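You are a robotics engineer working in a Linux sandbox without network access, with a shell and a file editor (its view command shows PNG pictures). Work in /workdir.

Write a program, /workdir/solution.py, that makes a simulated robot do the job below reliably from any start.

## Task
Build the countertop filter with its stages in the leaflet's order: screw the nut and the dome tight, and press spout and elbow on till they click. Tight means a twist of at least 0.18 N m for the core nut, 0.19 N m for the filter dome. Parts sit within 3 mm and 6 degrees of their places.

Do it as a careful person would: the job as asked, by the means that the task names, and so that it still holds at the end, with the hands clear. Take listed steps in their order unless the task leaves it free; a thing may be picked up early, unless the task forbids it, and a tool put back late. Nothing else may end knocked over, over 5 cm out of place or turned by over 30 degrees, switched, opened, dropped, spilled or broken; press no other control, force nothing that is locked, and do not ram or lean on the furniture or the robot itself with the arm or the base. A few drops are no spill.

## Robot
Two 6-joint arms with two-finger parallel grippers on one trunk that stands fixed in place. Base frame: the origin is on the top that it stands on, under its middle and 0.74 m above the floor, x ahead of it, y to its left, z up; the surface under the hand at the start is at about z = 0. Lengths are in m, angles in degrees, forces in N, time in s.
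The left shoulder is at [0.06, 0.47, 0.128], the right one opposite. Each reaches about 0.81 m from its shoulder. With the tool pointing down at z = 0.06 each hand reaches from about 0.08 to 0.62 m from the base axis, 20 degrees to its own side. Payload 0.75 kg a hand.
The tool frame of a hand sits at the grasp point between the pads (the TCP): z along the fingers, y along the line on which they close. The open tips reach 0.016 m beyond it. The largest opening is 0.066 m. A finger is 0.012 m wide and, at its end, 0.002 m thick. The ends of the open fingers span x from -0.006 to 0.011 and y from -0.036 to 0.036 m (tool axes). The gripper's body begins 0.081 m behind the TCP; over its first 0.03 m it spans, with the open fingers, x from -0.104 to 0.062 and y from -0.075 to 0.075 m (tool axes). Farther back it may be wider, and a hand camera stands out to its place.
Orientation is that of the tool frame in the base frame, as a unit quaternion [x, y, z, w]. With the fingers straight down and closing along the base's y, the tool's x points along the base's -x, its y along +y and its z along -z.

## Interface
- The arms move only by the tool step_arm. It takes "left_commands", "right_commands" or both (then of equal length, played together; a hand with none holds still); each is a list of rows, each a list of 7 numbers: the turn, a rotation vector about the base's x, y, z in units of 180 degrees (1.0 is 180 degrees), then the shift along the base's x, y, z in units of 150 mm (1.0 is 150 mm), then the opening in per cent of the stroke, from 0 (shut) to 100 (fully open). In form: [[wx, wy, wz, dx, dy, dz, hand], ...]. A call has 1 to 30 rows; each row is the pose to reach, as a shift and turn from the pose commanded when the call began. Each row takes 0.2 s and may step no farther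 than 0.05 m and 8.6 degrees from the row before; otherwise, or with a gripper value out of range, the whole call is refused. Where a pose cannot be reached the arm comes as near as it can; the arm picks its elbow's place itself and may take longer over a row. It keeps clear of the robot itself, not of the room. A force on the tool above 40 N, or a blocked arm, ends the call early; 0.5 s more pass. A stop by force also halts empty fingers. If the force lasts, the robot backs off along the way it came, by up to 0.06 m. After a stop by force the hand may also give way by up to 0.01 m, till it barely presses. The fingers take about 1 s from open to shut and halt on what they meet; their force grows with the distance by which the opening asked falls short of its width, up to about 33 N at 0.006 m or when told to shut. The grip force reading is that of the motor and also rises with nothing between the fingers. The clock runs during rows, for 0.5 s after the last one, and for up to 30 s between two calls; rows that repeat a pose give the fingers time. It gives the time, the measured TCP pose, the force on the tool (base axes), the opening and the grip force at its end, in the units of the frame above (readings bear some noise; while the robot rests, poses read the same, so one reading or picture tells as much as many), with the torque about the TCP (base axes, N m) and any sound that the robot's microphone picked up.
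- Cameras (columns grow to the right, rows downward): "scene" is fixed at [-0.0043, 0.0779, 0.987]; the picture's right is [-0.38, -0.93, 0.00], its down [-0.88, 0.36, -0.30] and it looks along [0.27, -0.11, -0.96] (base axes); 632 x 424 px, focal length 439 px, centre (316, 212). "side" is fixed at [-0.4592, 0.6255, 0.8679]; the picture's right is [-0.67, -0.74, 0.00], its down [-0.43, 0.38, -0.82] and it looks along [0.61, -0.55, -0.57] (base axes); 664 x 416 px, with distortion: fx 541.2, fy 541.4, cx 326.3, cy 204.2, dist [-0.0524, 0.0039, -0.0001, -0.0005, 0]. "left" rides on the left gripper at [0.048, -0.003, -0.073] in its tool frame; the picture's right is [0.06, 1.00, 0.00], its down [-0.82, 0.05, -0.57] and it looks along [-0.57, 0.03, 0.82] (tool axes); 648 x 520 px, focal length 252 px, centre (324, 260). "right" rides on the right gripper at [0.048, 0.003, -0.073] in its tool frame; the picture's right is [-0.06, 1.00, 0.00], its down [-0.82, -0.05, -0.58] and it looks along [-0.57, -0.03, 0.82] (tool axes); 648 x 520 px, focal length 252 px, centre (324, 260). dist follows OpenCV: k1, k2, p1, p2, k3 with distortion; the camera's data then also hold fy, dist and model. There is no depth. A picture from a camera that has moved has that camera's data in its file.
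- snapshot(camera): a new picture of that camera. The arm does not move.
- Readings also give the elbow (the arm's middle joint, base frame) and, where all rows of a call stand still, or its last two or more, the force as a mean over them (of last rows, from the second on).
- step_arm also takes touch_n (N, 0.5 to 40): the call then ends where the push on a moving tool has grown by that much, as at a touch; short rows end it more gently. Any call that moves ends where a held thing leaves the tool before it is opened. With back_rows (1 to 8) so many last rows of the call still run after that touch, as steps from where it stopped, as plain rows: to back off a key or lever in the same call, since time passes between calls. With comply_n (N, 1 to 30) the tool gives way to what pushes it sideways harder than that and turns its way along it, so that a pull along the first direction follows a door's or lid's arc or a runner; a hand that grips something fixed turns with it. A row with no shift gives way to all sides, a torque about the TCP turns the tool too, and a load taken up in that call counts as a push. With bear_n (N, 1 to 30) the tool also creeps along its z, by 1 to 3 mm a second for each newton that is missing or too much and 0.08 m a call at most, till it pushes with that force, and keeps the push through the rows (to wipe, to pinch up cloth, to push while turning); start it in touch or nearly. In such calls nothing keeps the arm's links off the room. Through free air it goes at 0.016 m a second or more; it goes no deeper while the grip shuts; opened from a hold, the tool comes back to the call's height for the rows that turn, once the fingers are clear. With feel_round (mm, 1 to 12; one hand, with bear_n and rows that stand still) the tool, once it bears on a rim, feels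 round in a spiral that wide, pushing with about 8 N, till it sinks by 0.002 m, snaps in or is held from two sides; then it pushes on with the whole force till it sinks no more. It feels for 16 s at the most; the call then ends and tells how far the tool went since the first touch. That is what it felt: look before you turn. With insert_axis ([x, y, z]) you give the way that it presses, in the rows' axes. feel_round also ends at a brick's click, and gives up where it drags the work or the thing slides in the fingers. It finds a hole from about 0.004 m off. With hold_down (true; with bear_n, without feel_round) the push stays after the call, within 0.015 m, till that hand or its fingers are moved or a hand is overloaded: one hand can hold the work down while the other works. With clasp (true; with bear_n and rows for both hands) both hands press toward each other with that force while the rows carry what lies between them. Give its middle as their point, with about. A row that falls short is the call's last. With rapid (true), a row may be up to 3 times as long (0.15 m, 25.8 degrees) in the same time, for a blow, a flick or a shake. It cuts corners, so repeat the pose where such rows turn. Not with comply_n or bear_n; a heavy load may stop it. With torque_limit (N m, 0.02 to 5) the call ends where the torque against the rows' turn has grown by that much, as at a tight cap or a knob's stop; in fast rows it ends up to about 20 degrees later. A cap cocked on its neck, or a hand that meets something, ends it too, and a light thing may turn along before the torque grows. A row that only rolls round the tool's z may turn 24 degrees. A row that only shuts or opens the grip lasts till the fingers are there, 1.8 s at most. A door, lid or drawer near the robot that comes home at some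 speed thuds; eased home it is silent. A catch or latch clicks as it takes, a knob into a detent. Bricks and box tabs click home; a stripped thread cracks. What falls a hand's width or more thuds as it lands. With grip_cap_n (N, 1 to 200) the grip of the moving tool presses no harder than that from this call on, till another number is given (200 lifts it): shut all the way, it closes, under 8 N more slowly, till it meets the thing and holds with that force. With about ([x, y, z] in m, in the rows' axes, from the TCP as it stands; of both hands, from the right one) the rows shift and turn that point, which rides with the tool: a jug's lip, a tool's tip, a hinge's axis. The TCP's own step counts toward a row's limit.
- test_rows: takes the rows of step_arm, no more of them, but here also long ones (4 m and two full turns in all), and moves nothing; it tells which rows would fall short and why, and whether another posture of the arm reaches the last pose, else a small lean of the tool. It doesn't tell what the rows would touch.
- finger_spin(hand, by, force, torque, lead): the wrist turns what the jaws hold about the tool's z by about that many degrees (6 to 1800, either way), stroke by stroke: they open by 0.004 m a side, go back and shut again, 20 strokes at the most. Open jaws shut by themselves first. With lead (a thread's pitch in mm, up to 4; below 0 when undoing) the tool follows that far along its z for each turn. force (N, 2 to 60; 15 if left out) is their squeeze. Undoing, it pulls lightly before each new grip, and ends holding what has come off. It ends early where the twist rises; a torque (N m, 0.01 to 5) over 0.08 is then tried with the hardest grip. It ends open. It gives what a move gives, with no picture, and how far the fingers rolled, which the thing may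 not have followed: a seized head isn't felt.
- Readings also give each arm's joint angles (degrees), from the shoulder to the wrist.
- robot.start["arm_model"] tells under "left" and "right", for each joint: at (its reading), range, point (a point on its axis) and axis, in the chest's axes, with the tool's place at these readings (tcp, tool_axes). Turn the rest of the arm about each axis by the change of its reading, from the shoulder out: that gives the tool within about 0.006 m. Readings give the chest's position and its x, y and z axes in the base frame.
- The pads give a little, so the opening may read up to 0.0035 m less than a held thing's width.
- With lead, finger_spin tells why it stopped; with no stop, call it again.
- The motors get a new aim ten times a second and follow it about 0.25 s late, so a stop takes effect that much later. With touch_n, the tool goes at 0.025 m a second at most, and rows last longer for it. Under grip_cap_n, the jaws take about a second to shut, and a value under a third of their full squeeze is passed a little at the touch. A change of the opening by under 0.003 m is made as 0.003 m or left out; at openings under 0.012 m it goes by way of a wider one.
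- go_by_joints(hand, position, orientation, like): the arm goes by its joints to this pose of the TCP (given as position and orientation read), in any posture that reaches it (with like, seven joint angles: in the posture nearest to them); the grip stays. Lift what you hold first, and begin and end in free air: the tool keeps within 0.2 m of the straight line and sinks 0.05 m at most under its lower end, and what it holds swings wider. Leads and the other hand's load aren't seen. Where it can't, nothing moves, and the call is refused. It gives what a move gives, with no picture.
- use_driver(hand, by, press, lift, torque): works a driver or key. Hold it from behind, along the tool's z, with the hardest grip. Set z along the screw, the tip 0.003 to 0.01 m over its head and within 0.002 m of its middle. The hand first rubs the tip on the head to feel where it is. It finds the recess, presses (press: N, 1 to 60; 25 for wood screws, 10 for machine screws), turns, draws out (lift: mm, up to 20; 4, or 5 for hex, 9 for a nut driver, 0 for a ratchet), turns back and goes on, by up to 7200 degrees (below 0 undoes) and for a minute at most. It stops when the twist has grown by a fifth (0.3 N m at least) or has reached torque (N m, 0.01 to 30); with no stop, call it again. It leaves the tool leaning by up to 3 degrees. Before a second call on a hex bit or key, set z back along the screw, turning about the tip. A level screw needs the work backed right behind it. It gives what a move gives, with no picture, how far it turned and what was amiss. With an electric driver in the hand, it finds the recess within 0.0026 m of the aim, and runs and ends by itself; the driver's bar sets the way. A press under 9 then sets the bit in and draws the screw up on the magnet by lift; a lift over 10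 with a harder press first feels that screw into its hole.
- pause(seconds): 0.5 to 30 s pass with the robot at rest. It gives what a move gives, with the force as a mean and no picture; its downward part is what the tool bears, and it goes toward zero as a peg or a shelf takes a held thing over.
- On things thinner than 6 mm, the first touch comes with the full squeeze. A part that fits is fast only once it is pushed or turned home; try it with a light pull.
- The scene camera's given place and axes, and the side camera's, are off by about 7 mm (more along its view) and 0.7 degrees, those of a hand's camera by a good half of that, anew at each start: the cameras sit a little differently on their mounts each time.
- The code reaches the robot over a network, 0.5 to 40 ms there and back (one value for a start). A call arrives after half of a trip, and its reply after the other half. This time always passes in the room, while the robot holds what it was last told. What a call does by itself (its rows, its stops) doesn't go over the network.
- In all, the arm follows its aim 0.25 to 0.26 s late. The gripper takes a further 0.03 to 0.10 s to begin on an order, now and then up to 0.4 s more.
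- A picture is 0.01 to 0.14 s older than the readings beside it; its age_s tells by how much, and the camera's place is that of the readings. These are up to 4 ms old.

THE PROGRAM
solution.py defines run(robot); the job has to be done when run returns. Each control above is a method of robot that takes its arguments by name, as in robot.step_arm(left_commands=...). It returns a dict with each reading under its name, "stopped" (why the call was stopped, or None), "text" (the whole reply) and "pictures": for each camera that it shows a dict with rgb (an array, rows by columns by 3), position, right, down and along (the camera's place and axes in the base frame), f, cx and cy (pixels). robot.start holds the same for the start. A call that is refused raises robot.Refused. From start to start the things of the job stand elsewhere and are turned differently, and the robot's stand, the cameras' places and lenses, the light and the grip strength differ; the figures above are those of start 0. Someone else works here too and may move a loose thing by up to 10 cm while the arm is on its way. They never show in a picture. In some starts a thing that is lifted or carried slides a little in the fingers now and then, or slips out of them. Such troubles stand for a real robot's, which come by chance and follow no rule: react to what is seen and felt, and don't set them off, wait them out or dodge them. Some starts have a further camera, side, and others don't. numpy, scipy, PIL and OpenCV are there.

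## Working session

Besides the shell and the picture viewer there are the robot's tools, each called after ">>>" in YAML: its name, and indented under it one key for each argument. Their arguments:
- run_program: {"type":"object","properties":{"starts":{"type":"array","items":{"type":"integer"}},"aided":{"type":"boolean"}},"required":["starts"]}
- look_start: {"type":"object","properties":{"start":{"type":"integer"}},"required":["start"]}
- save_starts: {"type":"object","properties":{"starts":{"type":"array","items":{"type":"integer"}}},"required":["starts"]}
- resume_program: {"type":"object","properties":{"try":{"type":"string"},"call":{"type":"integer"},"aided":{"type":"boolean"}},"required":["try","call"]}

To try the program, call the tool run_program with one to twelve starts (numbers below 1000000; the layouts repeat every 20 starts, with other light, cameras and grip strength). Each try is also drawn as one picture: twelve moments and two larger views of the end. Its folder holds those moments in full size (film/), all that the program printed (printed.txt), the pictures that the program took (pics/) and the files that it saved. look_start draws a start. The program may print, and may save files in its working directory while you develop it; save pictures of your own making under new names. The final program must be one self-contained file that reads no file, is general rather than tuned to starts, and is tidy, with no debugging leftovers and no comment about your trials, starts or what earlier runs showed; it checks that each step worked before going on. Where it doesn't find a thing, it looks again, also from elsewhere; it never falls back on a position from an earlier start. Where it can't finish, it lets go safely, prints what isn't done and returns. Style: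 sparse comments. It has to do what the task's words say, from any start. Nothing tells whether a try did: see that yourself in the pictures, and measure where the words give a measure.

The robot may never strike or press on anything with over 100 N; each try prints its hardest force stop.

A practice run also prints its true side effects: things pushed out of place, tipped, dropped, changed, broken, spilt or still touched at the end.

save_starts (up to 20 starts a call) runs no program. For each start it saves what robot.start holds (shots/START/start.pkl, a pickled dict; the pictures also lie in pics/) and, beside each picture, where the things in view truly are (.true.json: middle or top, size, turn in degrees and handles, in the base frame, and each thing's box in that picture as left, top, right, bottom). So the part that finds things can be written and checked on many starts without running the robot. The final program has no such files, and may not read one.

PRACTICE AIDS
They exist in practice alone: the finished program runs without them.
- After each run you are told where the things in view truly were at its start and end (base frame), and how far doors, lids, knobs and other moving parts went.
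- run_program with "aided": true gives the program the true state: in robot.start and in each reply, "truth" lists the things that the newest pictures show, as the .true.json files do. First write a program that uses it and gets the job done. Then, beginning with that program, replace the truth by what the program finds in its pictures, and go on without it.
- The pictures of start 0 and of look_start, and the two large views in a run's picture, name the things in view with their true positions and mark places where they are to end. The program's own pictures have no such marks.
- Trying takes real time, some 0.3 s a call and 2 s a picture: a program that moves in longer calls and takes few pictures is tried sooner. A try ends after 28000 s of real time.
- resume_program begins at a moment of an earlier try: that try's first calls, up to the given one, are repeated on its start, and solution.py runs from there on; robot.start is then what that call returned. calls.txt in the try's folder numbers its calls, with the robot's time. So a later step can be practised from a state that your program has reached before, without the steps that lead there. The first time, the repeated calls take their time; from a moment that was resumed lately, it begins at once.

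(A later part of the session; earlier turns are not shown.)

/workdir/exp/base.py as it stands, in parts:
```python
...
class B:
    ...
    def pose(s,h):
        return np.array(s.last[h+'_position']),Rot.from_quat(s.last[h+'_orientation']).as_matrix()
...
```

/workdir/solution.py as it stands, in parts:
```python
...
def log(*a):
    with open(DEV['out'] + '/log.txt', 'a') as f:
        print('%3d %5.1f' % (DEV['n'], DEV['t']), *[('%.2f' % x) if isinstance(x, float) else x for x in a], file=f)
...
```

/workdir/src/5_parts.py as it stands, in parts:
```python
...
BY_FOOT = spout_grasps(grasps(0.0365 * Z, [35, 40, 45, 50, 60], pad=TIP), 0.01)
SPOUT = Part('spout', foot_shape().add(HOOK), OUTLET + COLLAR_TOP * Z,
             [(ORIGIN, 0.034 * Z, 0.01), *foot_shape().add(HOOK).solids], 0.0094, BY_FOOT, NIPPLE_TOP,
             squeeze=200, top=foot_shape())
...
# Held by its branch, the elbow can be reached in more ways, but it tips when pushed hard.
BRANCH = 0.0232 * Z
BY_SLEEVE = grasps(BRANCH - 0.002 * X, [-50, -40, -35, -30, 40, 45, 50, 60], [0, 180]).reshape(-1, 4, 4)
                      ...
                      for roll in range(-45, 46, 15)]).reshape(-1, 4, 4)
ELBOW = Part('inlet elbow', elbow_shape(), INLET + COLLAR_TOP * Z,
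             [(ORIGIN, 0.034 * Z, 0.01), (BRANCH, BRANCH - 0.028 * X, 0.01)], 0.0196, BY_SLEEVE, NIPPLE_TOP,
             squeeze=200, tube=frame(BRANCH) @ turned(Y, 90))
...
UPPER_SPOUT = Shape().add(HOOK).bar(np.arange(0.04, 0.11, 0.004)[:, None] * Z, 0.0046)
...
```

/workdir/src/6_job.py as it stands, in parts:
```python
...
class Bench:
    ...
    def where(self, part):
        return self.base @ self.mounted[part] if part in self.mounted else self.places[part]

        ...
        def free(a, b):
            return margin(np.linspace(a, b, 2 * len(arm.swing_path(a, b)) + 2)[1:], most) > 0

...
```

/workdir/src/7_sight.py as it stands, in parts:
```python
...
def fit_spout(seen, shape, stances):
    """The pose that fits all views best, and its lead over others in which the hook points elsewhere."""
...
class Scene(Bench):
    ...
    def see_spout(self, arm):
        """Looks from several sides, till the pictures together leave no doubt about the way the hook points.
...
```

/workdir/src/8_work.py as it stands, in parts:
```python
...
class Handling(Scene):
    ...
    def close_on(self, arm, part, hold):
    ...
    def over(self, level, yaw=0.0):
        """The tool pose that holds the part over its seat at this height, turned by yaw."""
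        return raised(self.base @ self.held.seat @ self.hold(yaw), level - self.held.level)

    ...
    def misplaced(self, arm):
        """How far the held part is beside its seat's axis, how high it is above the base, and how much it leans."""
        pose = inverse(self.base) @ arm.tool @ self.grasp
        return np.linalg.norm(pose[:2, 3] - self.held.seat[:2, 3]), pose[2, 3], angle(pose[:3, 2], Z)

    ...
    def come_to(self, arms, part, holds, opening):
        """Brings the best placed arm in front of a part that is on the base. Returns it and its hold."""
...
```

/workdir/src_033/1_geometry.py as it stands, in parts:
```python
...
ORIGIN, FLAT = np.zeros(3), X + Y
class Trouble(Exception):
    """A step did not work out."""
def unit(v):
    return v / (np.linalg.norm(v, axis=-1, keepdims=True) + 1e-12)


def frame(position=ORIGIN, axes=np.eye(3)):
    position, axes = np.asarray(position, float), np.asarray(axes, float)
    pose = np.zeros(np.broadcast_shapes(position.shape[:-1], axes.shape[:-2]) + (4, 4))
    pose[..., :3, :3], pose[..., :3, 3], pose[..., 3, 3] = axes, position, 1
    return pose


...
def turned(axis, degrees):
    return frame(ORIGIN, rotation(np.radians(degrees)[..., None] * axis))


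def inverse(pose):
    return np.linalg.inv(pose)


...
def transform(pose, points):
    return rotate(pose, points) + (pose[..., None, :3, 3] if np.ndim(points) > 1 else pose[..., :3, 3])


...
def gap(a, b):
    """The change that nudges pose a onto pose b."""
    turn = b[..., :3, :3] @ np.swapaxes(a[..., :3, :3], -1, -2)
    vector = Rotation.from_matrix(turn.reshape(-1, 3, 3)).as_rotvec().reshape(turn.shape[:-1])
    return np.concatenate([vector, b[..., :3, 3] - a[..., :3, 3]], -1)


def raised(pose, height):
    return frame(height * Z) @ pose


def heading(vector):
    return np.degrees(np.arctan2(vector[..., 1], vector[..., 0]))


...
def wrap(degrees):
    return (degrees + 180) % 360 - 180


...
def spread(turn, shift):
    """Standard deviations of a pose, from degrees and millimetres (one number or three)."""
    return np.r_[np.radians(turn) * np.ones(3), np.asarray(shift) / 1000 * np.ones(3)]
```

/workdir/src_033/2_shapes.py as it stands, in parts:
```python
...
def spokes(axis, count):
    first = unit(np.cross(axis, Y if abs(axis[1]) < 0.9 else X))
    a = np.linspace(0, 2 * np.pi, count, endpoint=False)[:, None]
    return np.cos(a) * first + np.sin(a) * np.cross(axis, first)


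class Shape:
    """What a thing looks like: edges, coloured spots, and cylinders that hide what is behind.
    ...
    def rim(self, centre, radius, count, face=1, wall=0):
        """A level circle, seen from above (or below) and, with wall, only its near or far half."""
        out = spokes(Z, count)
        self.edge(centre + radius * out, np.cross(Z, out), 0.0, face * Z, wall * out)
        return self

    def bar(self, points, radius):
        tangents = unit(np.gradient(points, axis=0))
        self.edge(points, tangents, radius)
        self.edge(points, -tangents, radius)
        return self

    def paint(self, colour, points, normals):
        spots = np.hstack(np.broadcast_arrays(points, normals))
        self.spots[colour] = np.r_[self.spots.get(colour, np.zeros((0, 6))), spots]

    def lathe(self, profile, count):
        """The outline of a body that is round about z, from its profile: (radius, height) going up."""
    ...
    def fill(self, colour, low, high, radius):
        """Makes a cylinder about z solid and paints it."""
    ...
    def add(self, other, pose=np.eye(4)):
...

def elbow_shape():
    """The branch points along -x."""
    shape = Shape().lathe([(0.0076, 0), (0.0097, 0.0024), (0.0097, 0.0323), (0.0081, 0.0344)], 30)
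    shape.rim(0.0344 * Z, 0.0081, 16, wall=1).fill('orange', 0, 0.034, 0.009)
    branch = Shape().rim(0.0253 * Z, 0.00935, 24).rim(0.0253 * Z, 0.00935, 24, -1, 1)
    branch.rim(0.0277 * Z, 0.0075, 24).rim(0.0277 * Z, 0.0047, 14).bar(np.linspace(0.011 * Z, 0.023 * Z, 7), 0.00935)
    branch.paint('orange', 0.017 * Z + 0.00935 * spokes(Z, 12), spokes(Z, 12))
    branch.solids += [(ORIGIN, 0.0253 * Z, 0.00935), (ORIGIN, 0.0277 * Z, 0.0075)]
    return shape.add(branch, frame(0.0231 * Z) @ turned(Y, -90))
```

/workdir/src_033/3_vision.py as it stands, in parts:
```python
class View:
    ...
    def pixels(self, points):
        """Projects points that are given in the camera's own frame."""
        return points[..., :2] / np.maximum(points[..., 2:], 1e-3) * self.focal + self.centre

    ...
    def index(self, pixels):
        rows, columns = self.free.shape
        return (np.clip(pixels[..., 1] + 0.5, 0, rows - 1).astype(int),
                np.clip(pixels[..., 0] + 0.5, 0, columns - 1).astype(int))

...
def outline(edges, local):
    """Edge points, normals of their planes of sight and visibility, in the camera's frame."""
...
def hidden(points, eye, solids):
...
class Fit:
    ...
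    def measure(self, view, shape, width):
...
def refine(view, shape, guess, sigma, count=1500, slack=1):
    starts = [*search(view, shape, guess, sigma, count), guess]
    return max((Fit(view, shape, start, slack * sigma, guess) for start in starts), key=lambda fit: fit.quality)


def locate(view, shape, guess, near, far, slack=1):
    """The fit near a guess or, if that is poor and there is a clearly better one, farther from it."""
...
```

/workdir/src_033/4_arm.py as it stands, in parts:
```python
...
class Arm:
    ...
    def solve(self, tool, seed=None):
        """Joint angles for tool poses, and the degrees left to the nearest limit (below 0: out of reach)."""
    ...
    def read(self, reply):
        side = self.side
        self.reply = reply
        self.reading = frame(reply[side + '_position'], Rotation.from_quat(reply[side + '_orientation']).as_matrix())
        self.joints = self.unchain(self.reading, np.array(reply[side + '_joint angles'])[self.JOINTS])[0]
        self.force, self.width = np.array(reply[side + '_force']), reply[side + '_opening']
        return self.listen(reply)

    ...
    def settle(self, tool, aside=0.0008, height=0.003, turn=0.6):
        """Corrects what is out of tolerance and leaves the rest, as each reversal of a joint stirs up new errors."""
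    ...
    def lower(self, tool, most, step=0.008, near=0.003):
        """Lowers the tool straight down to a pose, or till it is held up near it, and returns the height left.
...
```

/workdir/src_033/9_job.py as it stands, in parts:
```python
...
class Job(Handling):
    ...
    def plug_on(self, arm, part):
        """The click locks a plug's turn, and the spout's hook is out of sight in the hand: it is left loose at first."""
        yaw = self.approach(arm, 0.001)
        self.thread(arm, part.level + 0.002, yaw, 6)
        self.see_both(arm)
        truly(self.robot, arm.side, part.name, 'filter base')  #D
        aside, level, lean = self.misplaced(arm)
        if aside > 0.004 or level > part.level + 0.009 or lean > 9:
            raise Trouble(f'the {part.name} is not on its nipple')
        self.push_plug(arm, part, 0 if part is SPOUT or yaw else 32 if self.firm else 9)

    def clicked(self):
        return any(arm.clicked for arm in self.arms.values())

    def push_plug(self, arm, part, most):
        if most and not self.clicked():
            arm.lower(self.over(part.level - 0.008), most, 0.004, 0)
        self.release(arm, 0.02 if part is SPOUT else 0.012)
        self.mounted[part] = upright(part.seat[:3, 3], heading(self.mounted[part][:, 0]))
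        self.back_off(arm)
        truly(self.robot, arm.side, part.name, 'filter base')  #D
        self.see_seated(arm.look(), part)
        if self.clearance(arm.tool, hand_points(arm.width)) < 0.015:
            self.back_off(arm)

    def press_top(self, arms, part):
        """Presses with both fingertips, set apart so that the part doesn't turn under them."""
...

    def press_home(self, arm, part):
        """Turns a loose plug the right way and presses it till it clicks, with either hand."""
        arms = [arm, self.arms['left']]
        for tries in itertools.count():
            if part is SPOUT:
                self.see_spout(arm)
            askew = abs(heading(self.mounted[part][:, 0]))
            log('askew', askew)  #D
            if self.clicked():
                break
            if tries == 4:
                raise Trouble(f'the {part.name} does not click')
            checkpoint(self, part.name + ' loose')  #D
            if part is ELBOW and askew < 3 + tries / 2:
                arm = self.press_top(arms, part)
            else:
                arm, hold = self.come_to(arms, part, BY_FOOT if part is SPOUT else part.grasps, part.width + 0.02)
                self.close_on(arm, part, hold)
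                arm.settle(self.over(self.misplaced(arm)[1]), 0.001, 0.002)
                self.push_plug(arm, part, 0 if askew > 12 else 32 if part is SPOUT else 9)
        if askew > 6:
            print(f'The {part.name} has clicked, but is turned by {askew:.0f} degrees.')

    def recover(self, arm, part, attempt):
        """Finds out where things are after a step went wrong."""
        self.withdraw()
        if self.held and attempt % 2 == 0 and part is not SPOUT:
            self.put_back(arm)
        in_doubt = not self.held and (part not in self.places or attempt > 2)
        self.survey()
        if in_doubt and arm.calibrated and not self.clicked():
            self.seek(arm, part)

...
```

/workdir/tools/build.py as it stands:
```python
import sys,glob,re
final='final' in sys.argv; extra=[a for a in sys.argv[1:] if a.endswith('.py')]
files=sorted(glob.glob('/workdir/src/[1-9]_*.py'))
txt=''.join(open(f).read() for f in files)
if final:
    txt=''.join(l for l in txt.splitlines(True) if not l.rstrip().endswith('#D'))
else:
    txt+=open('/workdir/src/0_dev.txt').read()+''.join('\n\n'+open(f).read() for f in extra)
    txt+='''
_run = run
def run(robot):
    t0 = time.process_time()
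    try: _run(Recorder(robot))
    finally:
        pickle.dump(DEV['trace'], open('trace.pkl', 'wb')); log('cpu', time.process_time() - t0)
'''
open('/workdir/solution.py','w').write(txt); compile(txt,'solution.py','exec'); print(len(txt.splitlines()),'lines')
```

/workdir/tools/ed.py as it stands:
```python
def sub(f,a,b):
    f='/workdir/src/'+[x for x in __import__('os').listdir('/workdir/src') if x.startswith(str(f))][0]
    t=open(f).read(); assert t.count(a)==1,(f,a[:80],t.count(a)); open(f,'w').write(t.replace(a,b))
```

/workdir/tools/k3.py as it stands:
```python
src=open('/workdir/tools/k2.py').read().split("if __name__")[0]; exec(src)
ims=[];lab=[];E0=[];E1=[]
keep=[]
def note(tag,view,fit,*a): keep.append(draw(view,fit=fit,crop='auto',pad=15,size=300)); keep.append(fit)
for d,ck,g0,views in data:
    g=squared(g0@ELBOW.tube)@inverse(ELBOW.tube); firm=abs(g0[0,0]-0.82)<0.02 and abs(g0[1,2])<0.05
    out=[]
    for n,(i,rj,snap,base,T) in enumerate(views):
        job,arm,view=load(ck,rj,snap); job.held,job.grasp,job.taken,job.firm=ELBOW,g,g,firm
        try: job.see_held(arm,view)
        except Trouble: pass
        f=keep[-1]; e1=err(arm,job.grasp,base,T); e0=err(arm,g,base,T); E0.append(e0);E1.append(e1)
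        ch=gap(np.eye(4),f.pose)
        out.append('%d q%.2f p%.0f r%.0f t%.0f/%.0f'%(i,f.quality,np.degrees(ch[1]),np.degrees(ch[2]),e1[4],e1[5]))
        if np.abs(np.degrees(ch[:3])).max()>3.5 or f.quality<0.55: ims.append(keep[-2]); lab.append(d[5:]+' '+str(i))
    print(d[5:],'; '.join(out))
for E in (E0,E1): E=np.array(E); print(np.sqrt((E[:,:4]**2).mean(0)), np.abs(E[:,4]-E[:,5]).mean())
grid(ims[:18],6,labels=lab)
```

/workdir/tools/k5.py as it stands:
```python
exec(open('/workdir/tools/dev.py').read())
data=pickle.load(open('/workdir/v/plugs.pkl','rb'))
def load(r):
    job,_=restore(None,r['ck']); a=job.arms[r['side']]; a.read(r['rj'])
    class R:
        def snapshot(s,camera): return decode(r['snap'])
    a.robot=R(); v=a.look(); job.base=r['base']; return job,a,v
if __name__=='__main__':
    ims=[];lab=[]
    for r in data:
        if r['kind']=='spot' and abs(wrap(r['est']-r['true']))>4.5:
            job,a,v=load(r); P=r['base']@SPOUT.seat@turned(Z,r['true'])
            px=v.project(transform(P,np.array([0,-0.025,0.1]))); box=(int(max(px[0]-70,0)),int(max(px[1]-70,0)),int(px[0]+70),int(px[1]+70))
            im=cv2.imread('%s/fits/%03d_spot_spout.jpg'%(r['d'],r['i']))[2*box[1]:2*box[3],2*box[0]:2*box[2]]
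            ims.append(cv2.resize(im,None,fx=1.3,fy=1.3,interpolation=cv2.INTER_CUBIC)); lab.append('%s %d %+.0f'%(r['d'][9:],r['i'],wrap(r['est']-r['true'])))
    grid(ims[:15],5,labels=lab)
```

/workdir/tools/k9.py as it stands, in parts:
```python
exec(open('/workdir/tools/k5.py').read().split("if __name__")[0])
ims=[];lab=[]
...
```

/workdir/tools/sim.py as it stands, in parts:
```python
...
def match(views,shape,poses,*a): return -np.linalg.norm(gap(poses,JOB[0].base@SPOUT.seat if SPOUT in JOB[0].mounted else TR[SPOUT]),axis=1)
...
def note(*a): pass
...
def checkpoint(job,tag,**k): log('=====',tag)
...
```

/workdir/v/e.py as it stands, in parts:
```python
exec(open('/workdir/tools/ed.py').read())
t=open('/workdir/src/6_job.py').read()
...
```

View /workdir/v/a.png

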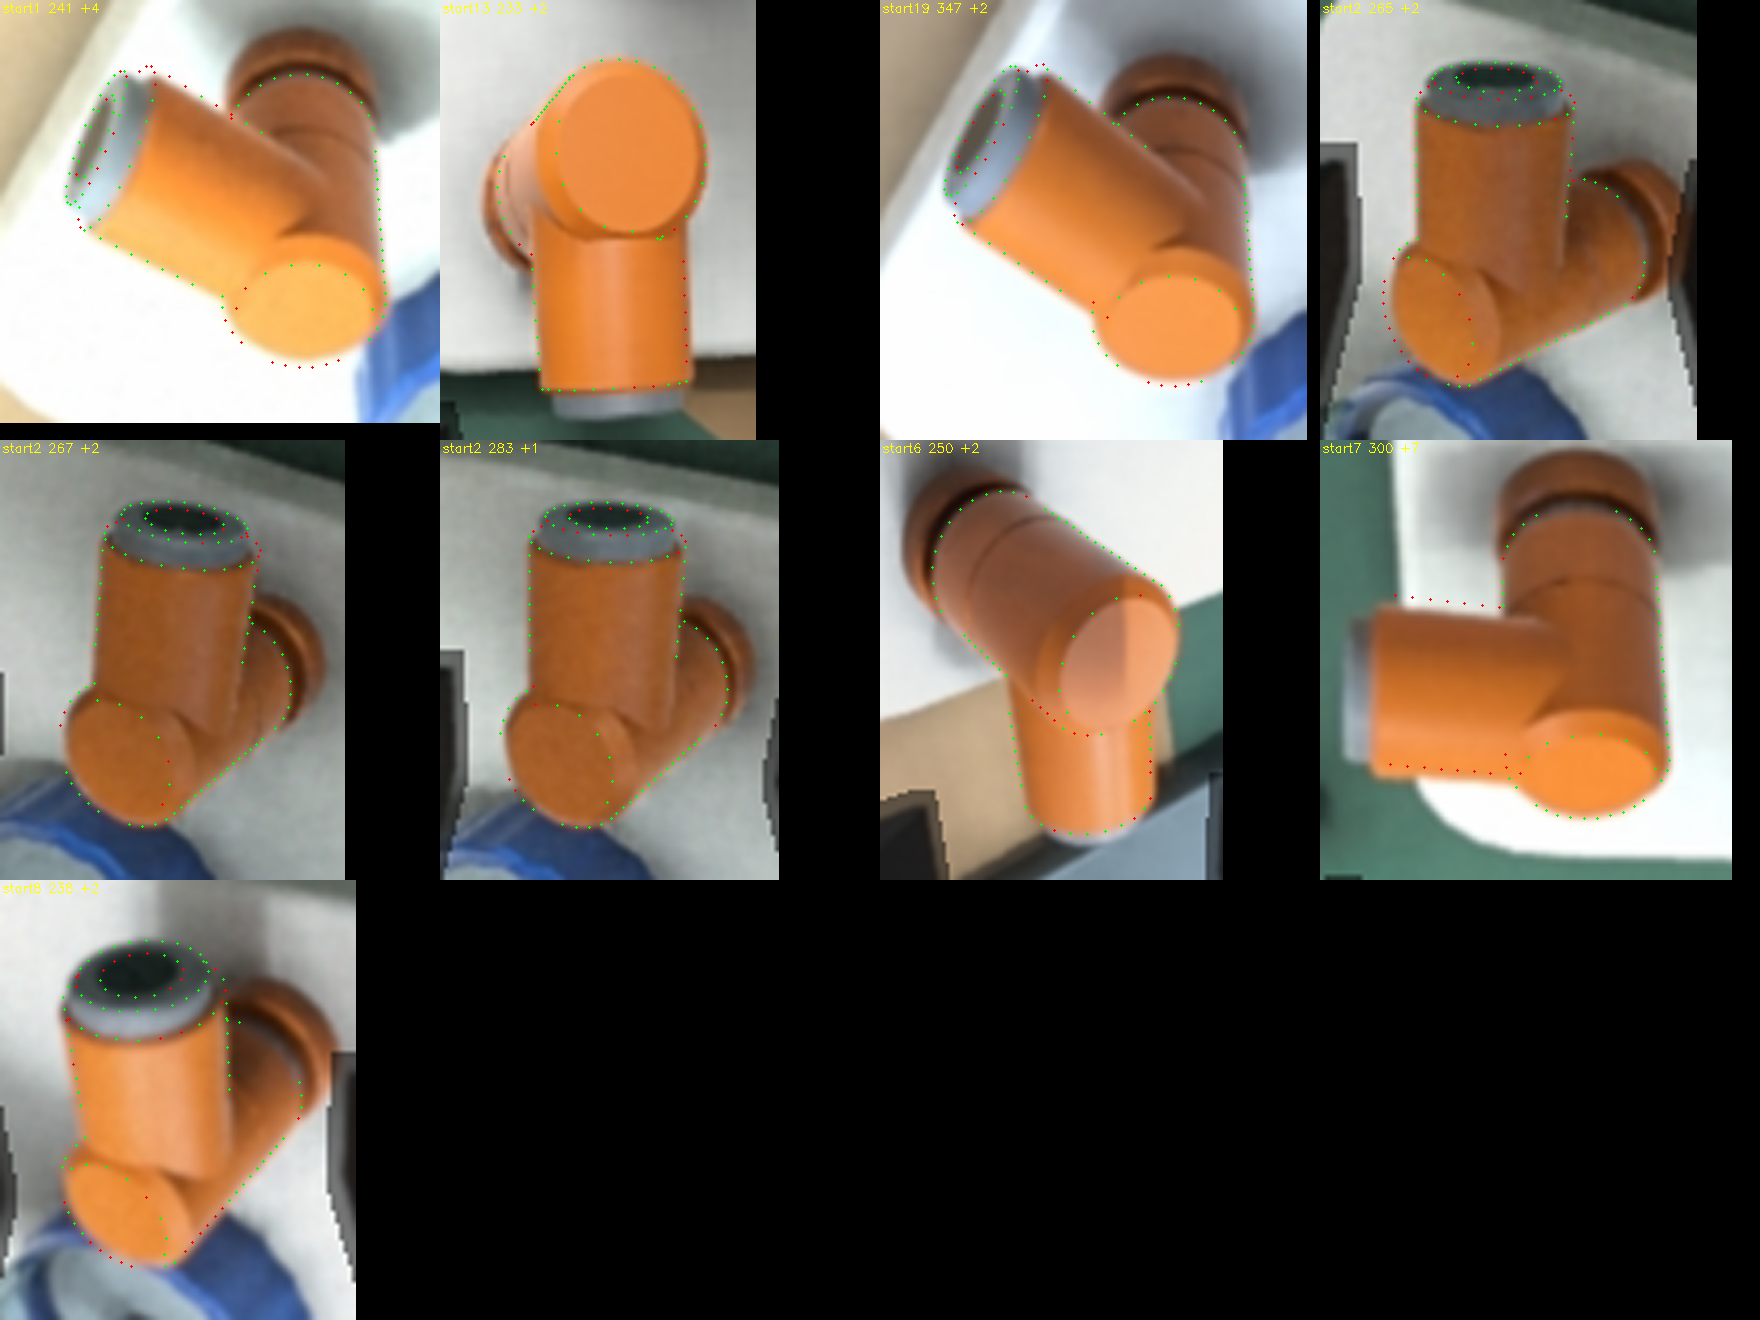

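```bash
cd /workdir; cat > tools/k10.py <<'E'
exec(open('/workdir/tools/k5.py').read().split("if __name__")[0])
names='r zb top ct cb rb hb lb rr lr ri'.split()
def make(p):
    r,zb,top,ct,cb,rb,hb,lb,rr,lr,ri=p/1000
    shape = Shape().lathe([(r-0.0021, 0), (r, zb), (r, top-ct), (r-cb, top)], 30)
    shape.rim(top * Z, r-cb, 16, wall=1).fill('orange', 0, 0.034, 0.009)
    b = Shape().rim(lb * Z, rb, 24,0,1).rim(lb * Z, rb, 24, 1, -1)
    b.rim(lr * Z, rr, 24,0,1).rim(lr * Z, rr, 24,1,-1).rim(lr * Z, ri, 14).bar(np.linspace(0.011 * Z, 0.023 * Z, 7), rb)
    b.paint('orange', 0.017 * Z + rb * spokes(Z, 12), spokes(Z, 12))
    b.solids += [(ORIGIN, lb * Z, rb), (ORIGIN, lr * Z, rr)]
    return shape.add(b, frame(hb * Z) @ turned(Y, -90))
p0=np.array([9.7,2.4,34.4,2.1,1.6,9.35,23.1,25.3,7.5,27.7,4.7]); p=p0.copy()
V=[]
for r in data:
    if r['name']=='inlet elbow':
        job,a,v=load(r); P=r['base']@ELBOW.seat@turned(Z,r['true'])
        if r['tilt']>2: P=P@frame(0.01*Z)@turned(Y,-4.3)@frame(-0.01*Z)
        V.append((r,v,raised(P,0.001 if r['tilt'] else 0.0005)))
sig=spread((1,1,0.6),(0.5,0.5,1.0))
for it in range(4):
    S=make(p); D=[make(p+0.05*e) for e in np.eye(len(p))]
    H=np.eye(len(p))/0.7**2; g=(p0-p)/0.7**2; q=[]
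    for r,v,P in V:
        f=refine(v,S,P,sig,500); q.append(f.quality)
        loc=inverse(v.place)@f.pose
        pts,ac,seen=outline(S.edges,loc); px=v.pixels(pts); seen&=v.free[v.index(px)]
        seen[seen]=~hidden(transform(inverse(loc),pts[seen]),inverse(loc)[:3,3],S.solids)
        sl,off,w=f.measure(v,S,3); n=unit(ac[seen,:2])
        J=np.array([((v.pixels(outline(d.edges,loc)[0])-px)[seen]*n).sum(1)/0.05 for d in D]).T
        w=w/(1+(off/0.9)**2)**2/0.5; A=sl*sig
        Hp=A.T@(A*w[:,None])+np.eye(6); gp=A.T@(w*off)+gap(f.pose,P)/sig; B=J.T@(A*w[:,None])
        H+=J.T@(J*w[:,None])-B@np.linalg.solve(Hp,B.T); g+=J.T@(w*off)-B@np.linalg.solve(Hp,gp)
    p=p+np.linalg.solve(H,g); print(np.mean(q).round(3),dict(zip(names,p.round(2).tolist())))
for S in (ELBOW.shape,make(p)):
    e=[]
    for r,v,P in V:
        G0=r['base']@ELBOW.seat@turned(Z,r['true']+np.random.default_rng(r['i']).normal()*2); near=spread((1.5,1.5,4),(1.5,1.5,3))
        f=locate(v,S,G0,near,3*near); e.append(wrap(heading(f.pose[:,0])-heading(r['base'][:,0])-r['true']))
    print(np.round(e,1),np.sqrt(np.mean(np.square(e))))
print([int(r['az']) for r,_,_ in V])
E
time python3 tools/k10.py
```

```text
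0.8 {'r': 9.73, 'zb': 3.09, 'top': 34.71, 'ct': 2.1, 'cb': 1.83, 'rb': 9.34, 'hb': 23.99, 'lb': 25.27, 'rr': 7.44, 'lr': 27.68, 'ri': 4.69}
0.828 {'r': 9.75, 'zb': 3.2, 'top': 34.57, 'ct': 2.09, 'cb': 1.93, 'rb': 9.35, 'hb': 24.08, 'lb': 25.26, 'rr': 7.41, 'lr': 27.72, 'ri': 4.68}
0.839 {'r': 9.76, 'zb': 3.21, 'top': 34.48, 'ct': 2.06, 'cb': 1.98, 'rb': 9.36, 'hb': 24.16, 'lb': 25.26, 'rr': 7.4, 'lr': 27.76, 'ri': 4.68}
0.84 {'r': 9.76, 'zb': 3.2, 'top': 34.46, 'ct': 2.05, 'cb': 1.98, 'rb': 9.36, 'hb': 24.22, 'lb': 25.25, 'rr': 7.4, 'lr': 27.81, 'ri': 4.68}
[-0.8  0.6  1.3 -1.   2.3 -0.2  0.3 -2.5  0.6  0.6  0.8  0.9  0.5  0.9  2.5  3.8 -0.9  0.   1.4  0.8  1.6  2.   2.4  1.9  1.4  1.7  1.6  2.3  4.1  2.3 -0.9 -0.7] 1.718449606794632
[-1.1  0.2  0.4 -0.6  0.8  0.1  0.6 -1.5 -0.3 -0.5  0.3  0.3 -0.4  0.3  1.   0.9 -0.8 -0.5  0.2  0.2  0.9  0.5  1.   1.2  0.5  0.6 -0.8 -0.4  1.2  1.5 -0.2  0.2] 0.7317205134428925
[175, 128, 124, -163, 89, -179, 178, -155, 159, -176, 161, 157, 156, 22, 42, 54, -157, -157, 122, 128, 36, 75, 115, 126, 121, 48, 27, 89, 88, 148, -147, -151]
real	0m37.079s
user	0m34.684s
sys	0m0.675s
```

```bash
cd /workdir; python3 - <<'E'
exec(open('/workdir/tools/ed.py').read())
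s=open('/workdir/src/2_shapes.py').read()
a=s.index("def elbow_shape")
s=s[:a]+'''def elbow_shape():
    """The branch points along -x."""
    shape = Shape().lathe([(0.0076, 0), (0.00975, 0.0032), (0.00975, 0.0324), (0.0078, 0.0345)], 30)
    shape.rim(0.0345 * Z, 0.0078, 16, wall=1).fill('orange', 0, 0.034, 0.009)
    branch = Shape().rim(0.0278 * Z, 0.0047, 14).bar(np.linspace(0.011 * Z, 0.023 * Z, 7), 0.00935)
    for length, radius in ((0.02525, 0.00935), (0.0278, 0.0074)):
        branch.rim(length * Z, radius, 24, 0, 1).rim(length * Z, radius, 24, 1, -1)
        branch.solids.append((ORIGIN, length * Z, radius))
    branch.paint('orange', 0.017 * Z + 0.00935 * spokes(Z, 12), spokes(Z, 12))
    return shape.add(branch, frame(0.0242 * Z) @ turned(Y, -90))
'''
open('/workdir/src/2_shapes.py','w').write(s)
sub(5,"BRANCH = 0.0232 * Z","BRANCH = 0.024 * Z")
sub(9,"self.push_plug(arm, part, 0 if part is SPOUT or yaw else 32 if self.firm else 9)","self.push_plug(arm, part, part is ELBOW and self.firm and not yaw)")
sub(9,'''    def push_plug(self, arm, part, most):
        if most and not self.clicked():
            arm.lower(self.over(part.level - 0.008), most, 0.004, 0)
''','''    def set_plug(self, arm, part, press):
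        if press and not self.clicked():
            arm.lower(self.over(part.level - 0.008), 32, 0.004, 0)
''')
sub(9,"self.push_plug(arm, part, part is ELBOW","self.set_plug(arm, part, part is ELBOW")
s=open('/workdir/src/9_job.py').read()
a=s.index("    def press_home"); b=s.index("    def recover")
s=s[:a]+'''    def press_home(self, arm, part):
        """Turns a loose plug the right way and presses it till it clicks, with either hand."""
        arms = [arm, self.arms['left']]
        for tries in range(4):
            if part is SPOUT:
                self.see_spout(arm)
            askew = abs(heading(self.mounted[part][:, 0]))
            log('askew', askew)  #D
            checkpoint(self, part.name + ' loose')  #D
            if self.clicked():
                if askew > 6:
                    print(f'The {part.name} has clicked, but is turned by {askew:.0f} degrees.')
            elif part is ELBOW and askew < 2.5 + tries / 2:
                arm = self.press_top(arms, part)
            else:
                arm, hold = self.come_to(arms, part, BY_FOOT if part is SPOUT else part.grasps, part.width + 0.02)
                self.close_on(arm, part, hold)
                arm.settle(self.over(self.misplaced(arm)[1]), 0.001, 0.002)
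                self.set_plug(arm, part, part is SPOUT and askew < 12)
            if self.clicked():
                return
        raise Trouble(f'the {part.name} does not click')

'''+s[b:]
open('/workdir/src/9_job.py','w').write(s)
E
python3 tools/k1.py >/dev/null; python3 tools/k3.py | cut -c1-200 | tail -25
```

```text
033_start1 197 q0.85 p-0 r-1 t1/1; 204 q0.83 p-0 r-1 t2/1; 211 q0.78 p1 r-0 t1/1; 214 q0.82 p-0 r-1 t2/2; 218 q0.76 p-4 r3 t7/6
033_start10 282 q0.69 p-0 r0 t0/0; 284 q0.66 p0 r-0 t5/5; 287 q0.69 p0 r-0 t6/6; 292 q0.65 p0 r-0 t5/5
033_start12 210 q0.78 p-2 r2 t2/4; 217 q0.69 p-2 r3 t7/8; 221 q0.64 p1 r2 t3/7
033_start13 214 q0.65 p-0 r-1 t0/1; 221 q0.66 p1 r-0 t1/1; 225 q0.64 p0 r1 t1/1
033_start16 262 q0.68 p-0 r0 t2/1; 265 q0.68 p-1 r0 t6/5; 267 q0.65 p-0 r0 t7/7; 272 q0.69 p-0 r0 t7/7; 281 q0.68 p-1 r0 t7/6; 294 q0.70 p0 r0 t7/6; 303 q0.62 p1 r0 t7/2
033_start17 236 q0.72 p0 r1 t2/1; 243 q0.72 p-0 r1 t2/2; 250 q0.70 p-0 r1 t2/3; 254 q0.76 p-0 r1 t2/2; 260 q0.72 p-0 r0 t3/3; 266 q0.75 p-4 r1 t6/6; 277 q0.80 p-12 r2 t8/8; 285 q0.48 p-1 r-1 t10/16; 2
033_start19 245 q0.68 p0 r-2 t1/1; 248 q0.74 p-0 r-2 t1/1; 255 q0.85 p12 r-0 t9/10; 262 q0.73 p16 r-0 t5/6
033_start2 209 q0.71 p-2 r-2 t3/5; 216 q0.68 p-2 r-2 t1/1; 220 q0.71 p-2 r-2 t1/1
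033_start3 237 q0.76 p1 r1 t2/3; 244 q0.71 p-1 r1 t3/3; 247 q0.68 p-1 r1 t3/4; 255 q0.67 p2 r2 t5/7; 262 q0.69 p2 r2 t7/9; 269 q0.75 p-1 r2 t16/16; 276 q0.75 p-1 r2 t14/14
033_start6 217 q0.68 p0 r-0 t1/0; 224 q0.82 p1 r0 t3/2; 230 q0.77 p1 r-0 t3/2; 236 q0.81 p5 r1 t5/6; 242 q0.89 p6 r1 t2/2
033_start7 195 q0.72 p1 r-2 t2/2; 198 q0.74 p1 r-2 t1/1; 200 q0.82 p1 r-2 t1/1; 207 q0.78 p1 r-2 t2/2; 211 q0.78 p1 r-2 t11/11; 217 q0.83 p5 r-0 t14/15; 223 q0.78 p6 r0 t12/12; 234 q0.68 p13 r2 t15/15
033_start8 217 q0.72 p4 r2 t4/5; 224 q0.83 p3 r3 t2/1; 226 q0.76 p4 r2 t2/1; 230 q0.83 p3 r3 t2/2
031_start0 628 q0.71 p-1 r0 t1/2; 634 q0.70 p0 r0 t4/4
031_start1 201 q0.75 p-0 r-0 t0/1; 206 q0.71 p0 r-0 t1/0
031_start10 166 q0.68 p0 r0 t0/3; 168 q0.67 p-0 r-0 t6/3; 175 q0.66 p1 r-0 t5/3; 177 q0.68 p1 r-0 t5/3; 181 q0.69 p0 r-0 t6/3
031_start12 179 q0.74 p2 r0 t2/1; 182 q0.65 p1 r-0 t1/2
031_start13 213 q0.68 p-1 r0 t1/0; 220 q0.72 p-0 r0 t3/3
031_start14 288 q0.61 p-3 r-2 t4/1; 290 q0.52 p-0 r1 t1/1
031_start16 614 q0.58 p2 r0 t1/1; 620 q0.57 p0 r0 t4/4; 624 q0.65 p1 r0 t5/6
031_start3 157 q0.78 p1 r0 t1/0; 164 q0.73 p1 r-0 t0/1; 171 q0.71 p1 r-1 t1/0
031_start4 175 q0.66 p0 r0 t0/0; 182 q0.68 p0 r0 t4/4; 189 q0.64 p0 r0 t5/5; 193 q0.64 p0 r0 t6/6
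031_start5 196 q0.75 p-0 r-0 t0/0; 201 q0.78 p-0 r-1 t1/0; 208 q0.77 p-0 r-1 t1/1
[1.29 1.17 3.09 3.48] 3.1262537039737275
[0.89 0.96 2.03 3.96] 2.4309883530685736
```

```bash
cd /workdir; cat exp/f1.py; cat tools/sim.py | head -60; cat > tools/k11.py <<'E'
exec(open('/workdir/tools/k5.py').read().split("if __name__")[0])
rs=[r for r in data if r['kind']=='spot' and r['d'].endswith('start10') and r['tilt']==5]
it=iter(rs); job,a,v=load(rs[0]); job.mounted[SPOUT]=SPOUT.seat; job.places.pop(SPOUT,None)
job.look_at=lambda *x,**k: load(next(it))[2]
job.see_spout(a); print(heading(job.mounted[SPOUT][:,0]), rs[0]['true'])
E
rm v/log.txt; python3 tools/k11.py; cat v/log.txt | cut -c1-170
```

```text
_run0 = run
def run(robot):
    try: _run0(robot)
    except Exception:
        import traceback; log(traceback.format_exc()); print('CRASH', traceback.format_exc(limit=-1)[-300:])
# crude dry run: ideal robot with backlash, vision stubbed; only to catch exceptions and bad plans
exec(open('/workdir/tools/dev.py').read())
import traceback
st0=pickle.load(open('/workdir/shots/0/start.pkl','rb'))
PIC={c:dict(p) for c,p in st0['pictures'].items()}
class Sim:
    class Refused(Exception): pass
    def __init__(s,start):
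        s.start=start; s.A={h:Arm(Fake(start),h) for h in('left','right')}
        s.cmd={h:frame(a.reading[:3,3]+0.008*Z,np.diag([-1.,1,-1])) for h,a in s.A.items()}; s.q={h:a.joints for h,a in s.A.items()}; s.qc=dict(s.q); s.w={h:0.066 for h in s.A}; s.t=0; s.text=''
    def reply(s):
        r=dict(t=s.t,stopped='the torque grew' if 'torque' in s.text else None,text=s.text); s.text=''
        for h,a in s.A.items():
            P=a.chain(s.q[h])[0]; j=np.zeros(7); j[a.JOINTS]=s.q[h]
            r.update({h+'_position':P[:3,3],h+'_orientation':Rotation.from_matrix(P[:3,:3]).as_quat(),h+'_joint angles':j,h+'_force':[0,0,0],h+'_ft_torque':[0,0,0],h+'_opening':s.w[h],h+'_gripper_force':0})
        DEV['t']=float(s.t); DEV['n']+=1
        return r
    def step_arm(s,**k):
        for h,a in s.A.items():
            rows=k.get(h+'_commands')
            if rows is None: continue
            assert len(rows)<=30; P0=s.cmd[h]; prev=P0
            for r in np.array(rows):
                P=nudge(P0,np.r_[r[:3]*np.pi,r[3:6]*0.15]); g=gap(prev,P); prev=P
                if np.linalg.norm(g[3:])>0.05 or np.degrees(np.linalg.norm(g[:3]))>(24 if angle(unit(g[:3]),P[:3,2])%180<1 or angle(unit(g[:3]),-P[:3,2])<1 else 8.6): print('REFUSED',g); raise s.Refused('step')
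                s.qc[h]=a.unchain(P,s.qc[h])[0]; qs=s.qc[h]+a.SAG*a.give(s.qc[h]); s.q[h]=np.clip(s.q[h],qs-a.SLACK,qs+a.SLACK)
                assert 0<=r[6]<=100.001
                s.w[h]=r[6]/100*0.066 if r[6]>0 else NOW[0].width-0.001; s.t+=0.2
            s.cmd[h]=P; s.t+=0.6
            if 'torque_limit' in k:
                s.strokes=getattr(s,'strokes',0)+1
                if s.strokes>2: s.text='torque'; JOB[0].mounted[NOW[0]]=NOW[0].seat
                if s.strokes>3: s.strokes=0
            if NOW[0] is ELBOW and not JOB[0].held and abs(rows[-1][6]-100*6/66)<0.1 and len(rows)==1: s.press=1
            elif getattr(s,'press',0) and a.chain(s.q[h])[0][2,3]<0.082: s.text='heard: snap'; s.press=0
            if NOW[0] in (SPOUT,ELBOW) and JOB[0].held and (JOB[0].firm or NOW[0] is SPOUT) and a.chain(s.q[h])[0][2,3]+JOB[0].grasp[2,3]*0 and (JOB[0].arms[h].tool_at(s.q[h])@JOB[0].grasp)[2,3]<0.0295 and np.linalg.norm((JOB[0].arms[h].tool_at(s.q[h])@JOB[0].grasp-JOB[0].base@NOW[0].seat)[:2,3])<0.01: s.text='heard: snap'
        return s.reply()
    def finger_spin(s,**k): s.t+=20; s.text=SPUN; return s.reply()
    def pause(s,**k): return s.reply()
    def snapshot(s,camera):
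        p=dict(PIC[camera])
        if camera in s.A:
            a=s.A[camera]; C=a.chain(s.q[camera])[0]@a.given_mount; p.update(position=C[:3,3],right=C[:3,0],down=C[:3,1],along=C[:3,2])
        return dict(pictures={camera:p},text='',stopped=None)
SPUN='the twist rose to 0.3 N m'
NOW=[SEAL]; JOB=[None]; TR={}
class Fit:
    def __init__(s,views,shape,start,sigma,prior=None,**k):
        s.pose=start; s.quality=.9; s.count=150; s.colour=.8; s.information=np.diag(spread(.1,.3)**-2.)
def search(views,shape,guess,sigma,count=0): return [guess]
def match(views,shape,poses,*a): return -np.linalg.norm(gap(poses,JOB[0].base@SPOUT.seat if SPOUT in JOB[0].mounted else TR[SPOUT]),axis=1)
def scan(view,shape,low,high,height,yaws,step,keep=4):
    for p in PARTS:
        if shape is p.shape or (p is SPOUT and shape is SOCKET): return [(0.6,TR[p])]
    return [(0.6,TR['base'])]
def note(*a): pass
def truly(*a): pass
def checkpoint(job,tag,**k): log('=====',tag)
Arm.find_mount=lambda s: True
_pick=Job.pick
1.6813076418737747 2.0
210   0.0 base q 0.79 n 282 c 0.32 [371.6  -52.54   0.47] tilt [0.09 0.29] yaw 29.3 moved [-0.01 -0.06  0.16]
210   0.0 base q 0.79 n 315 c 0.27 [371.43 -52.43   0.52] tilt [0.1  0.26] yaw 29.3 moved [-0.17  0.11  0.06]
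210   0.0 spot spout q 0.87 n 169 c 0.16 [435.26 -38.76  31.3 ] tilt [ 2.58 -3.85] yaw 31.7 hook 0.66 lead 0.03 [30.99 31.71]
210   0.0 base q 0.80 n 267 c 0.35 [371.26 -52.46   0.56] tilt [0.19 0.28] yaw 29.3 moved [-0.17 -0.03  0.04]
210   0.0 spot spout q 0.85 n 171 c 0.23 [435.37 -38.36  30.95] tilt [ 2.69 -4.39] yaw 30.2 hook 0.66 lead 0.01 [31.11 31.11 30.22]
210   0.0 base q 0.88 n 351 c 0.36 [371.53 -52.57   0.49] tilt [-0.03  0.28] yaw 29.2 moved [ 0.27 -0.11 -0.07]
210   0.0 spot spout q 0.88 n 168 c 0.18 [434.97 -38.95  31.36] tilt [ 2.97 -4.2 ] yaw 31.0 hook 0.67 lead 0.06 [31.11 31.11 30.22 31.05]
```

```bash
cd /workdir; python3 - <<'E'
s=open('/workdir/tools/sim.py').read()
s=s.replace("def note(*a): pass","def note(*a): pass\ndef fit_spout(seen,shape,stances): return (JOB[0].where(SPOUT) if SPOUT in JOB[0].mounted else TR[SPOUT]),1")
s=s.replace("def match(views,shape,poses,*a): return","def match(views,shape,poses,*a): return np.zeros(len(poses)) if shape is UPPER_SPOUT else")
open('/workdir/tools/sim.py','w').write(s)
E
(python3 tools/sim.py 3 & python3 tools/sim.py 17; wait) 2>&1 | tail; python3 tools/build.py exp/f1.py
```

```text
17 calls 335 t 610 cpu 27 tight ['D301:20', 'D309:0.03', 'D309:32'] plans 8.46 3.94 []
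3 calls 338 t 611 cpu 49 tight ['319 -11.9', 'D301:20', 'D309:0.03', 'D309:32', 'D319:29', 'D328:35'] plans 8.46 3.94 []
1804 lines
```

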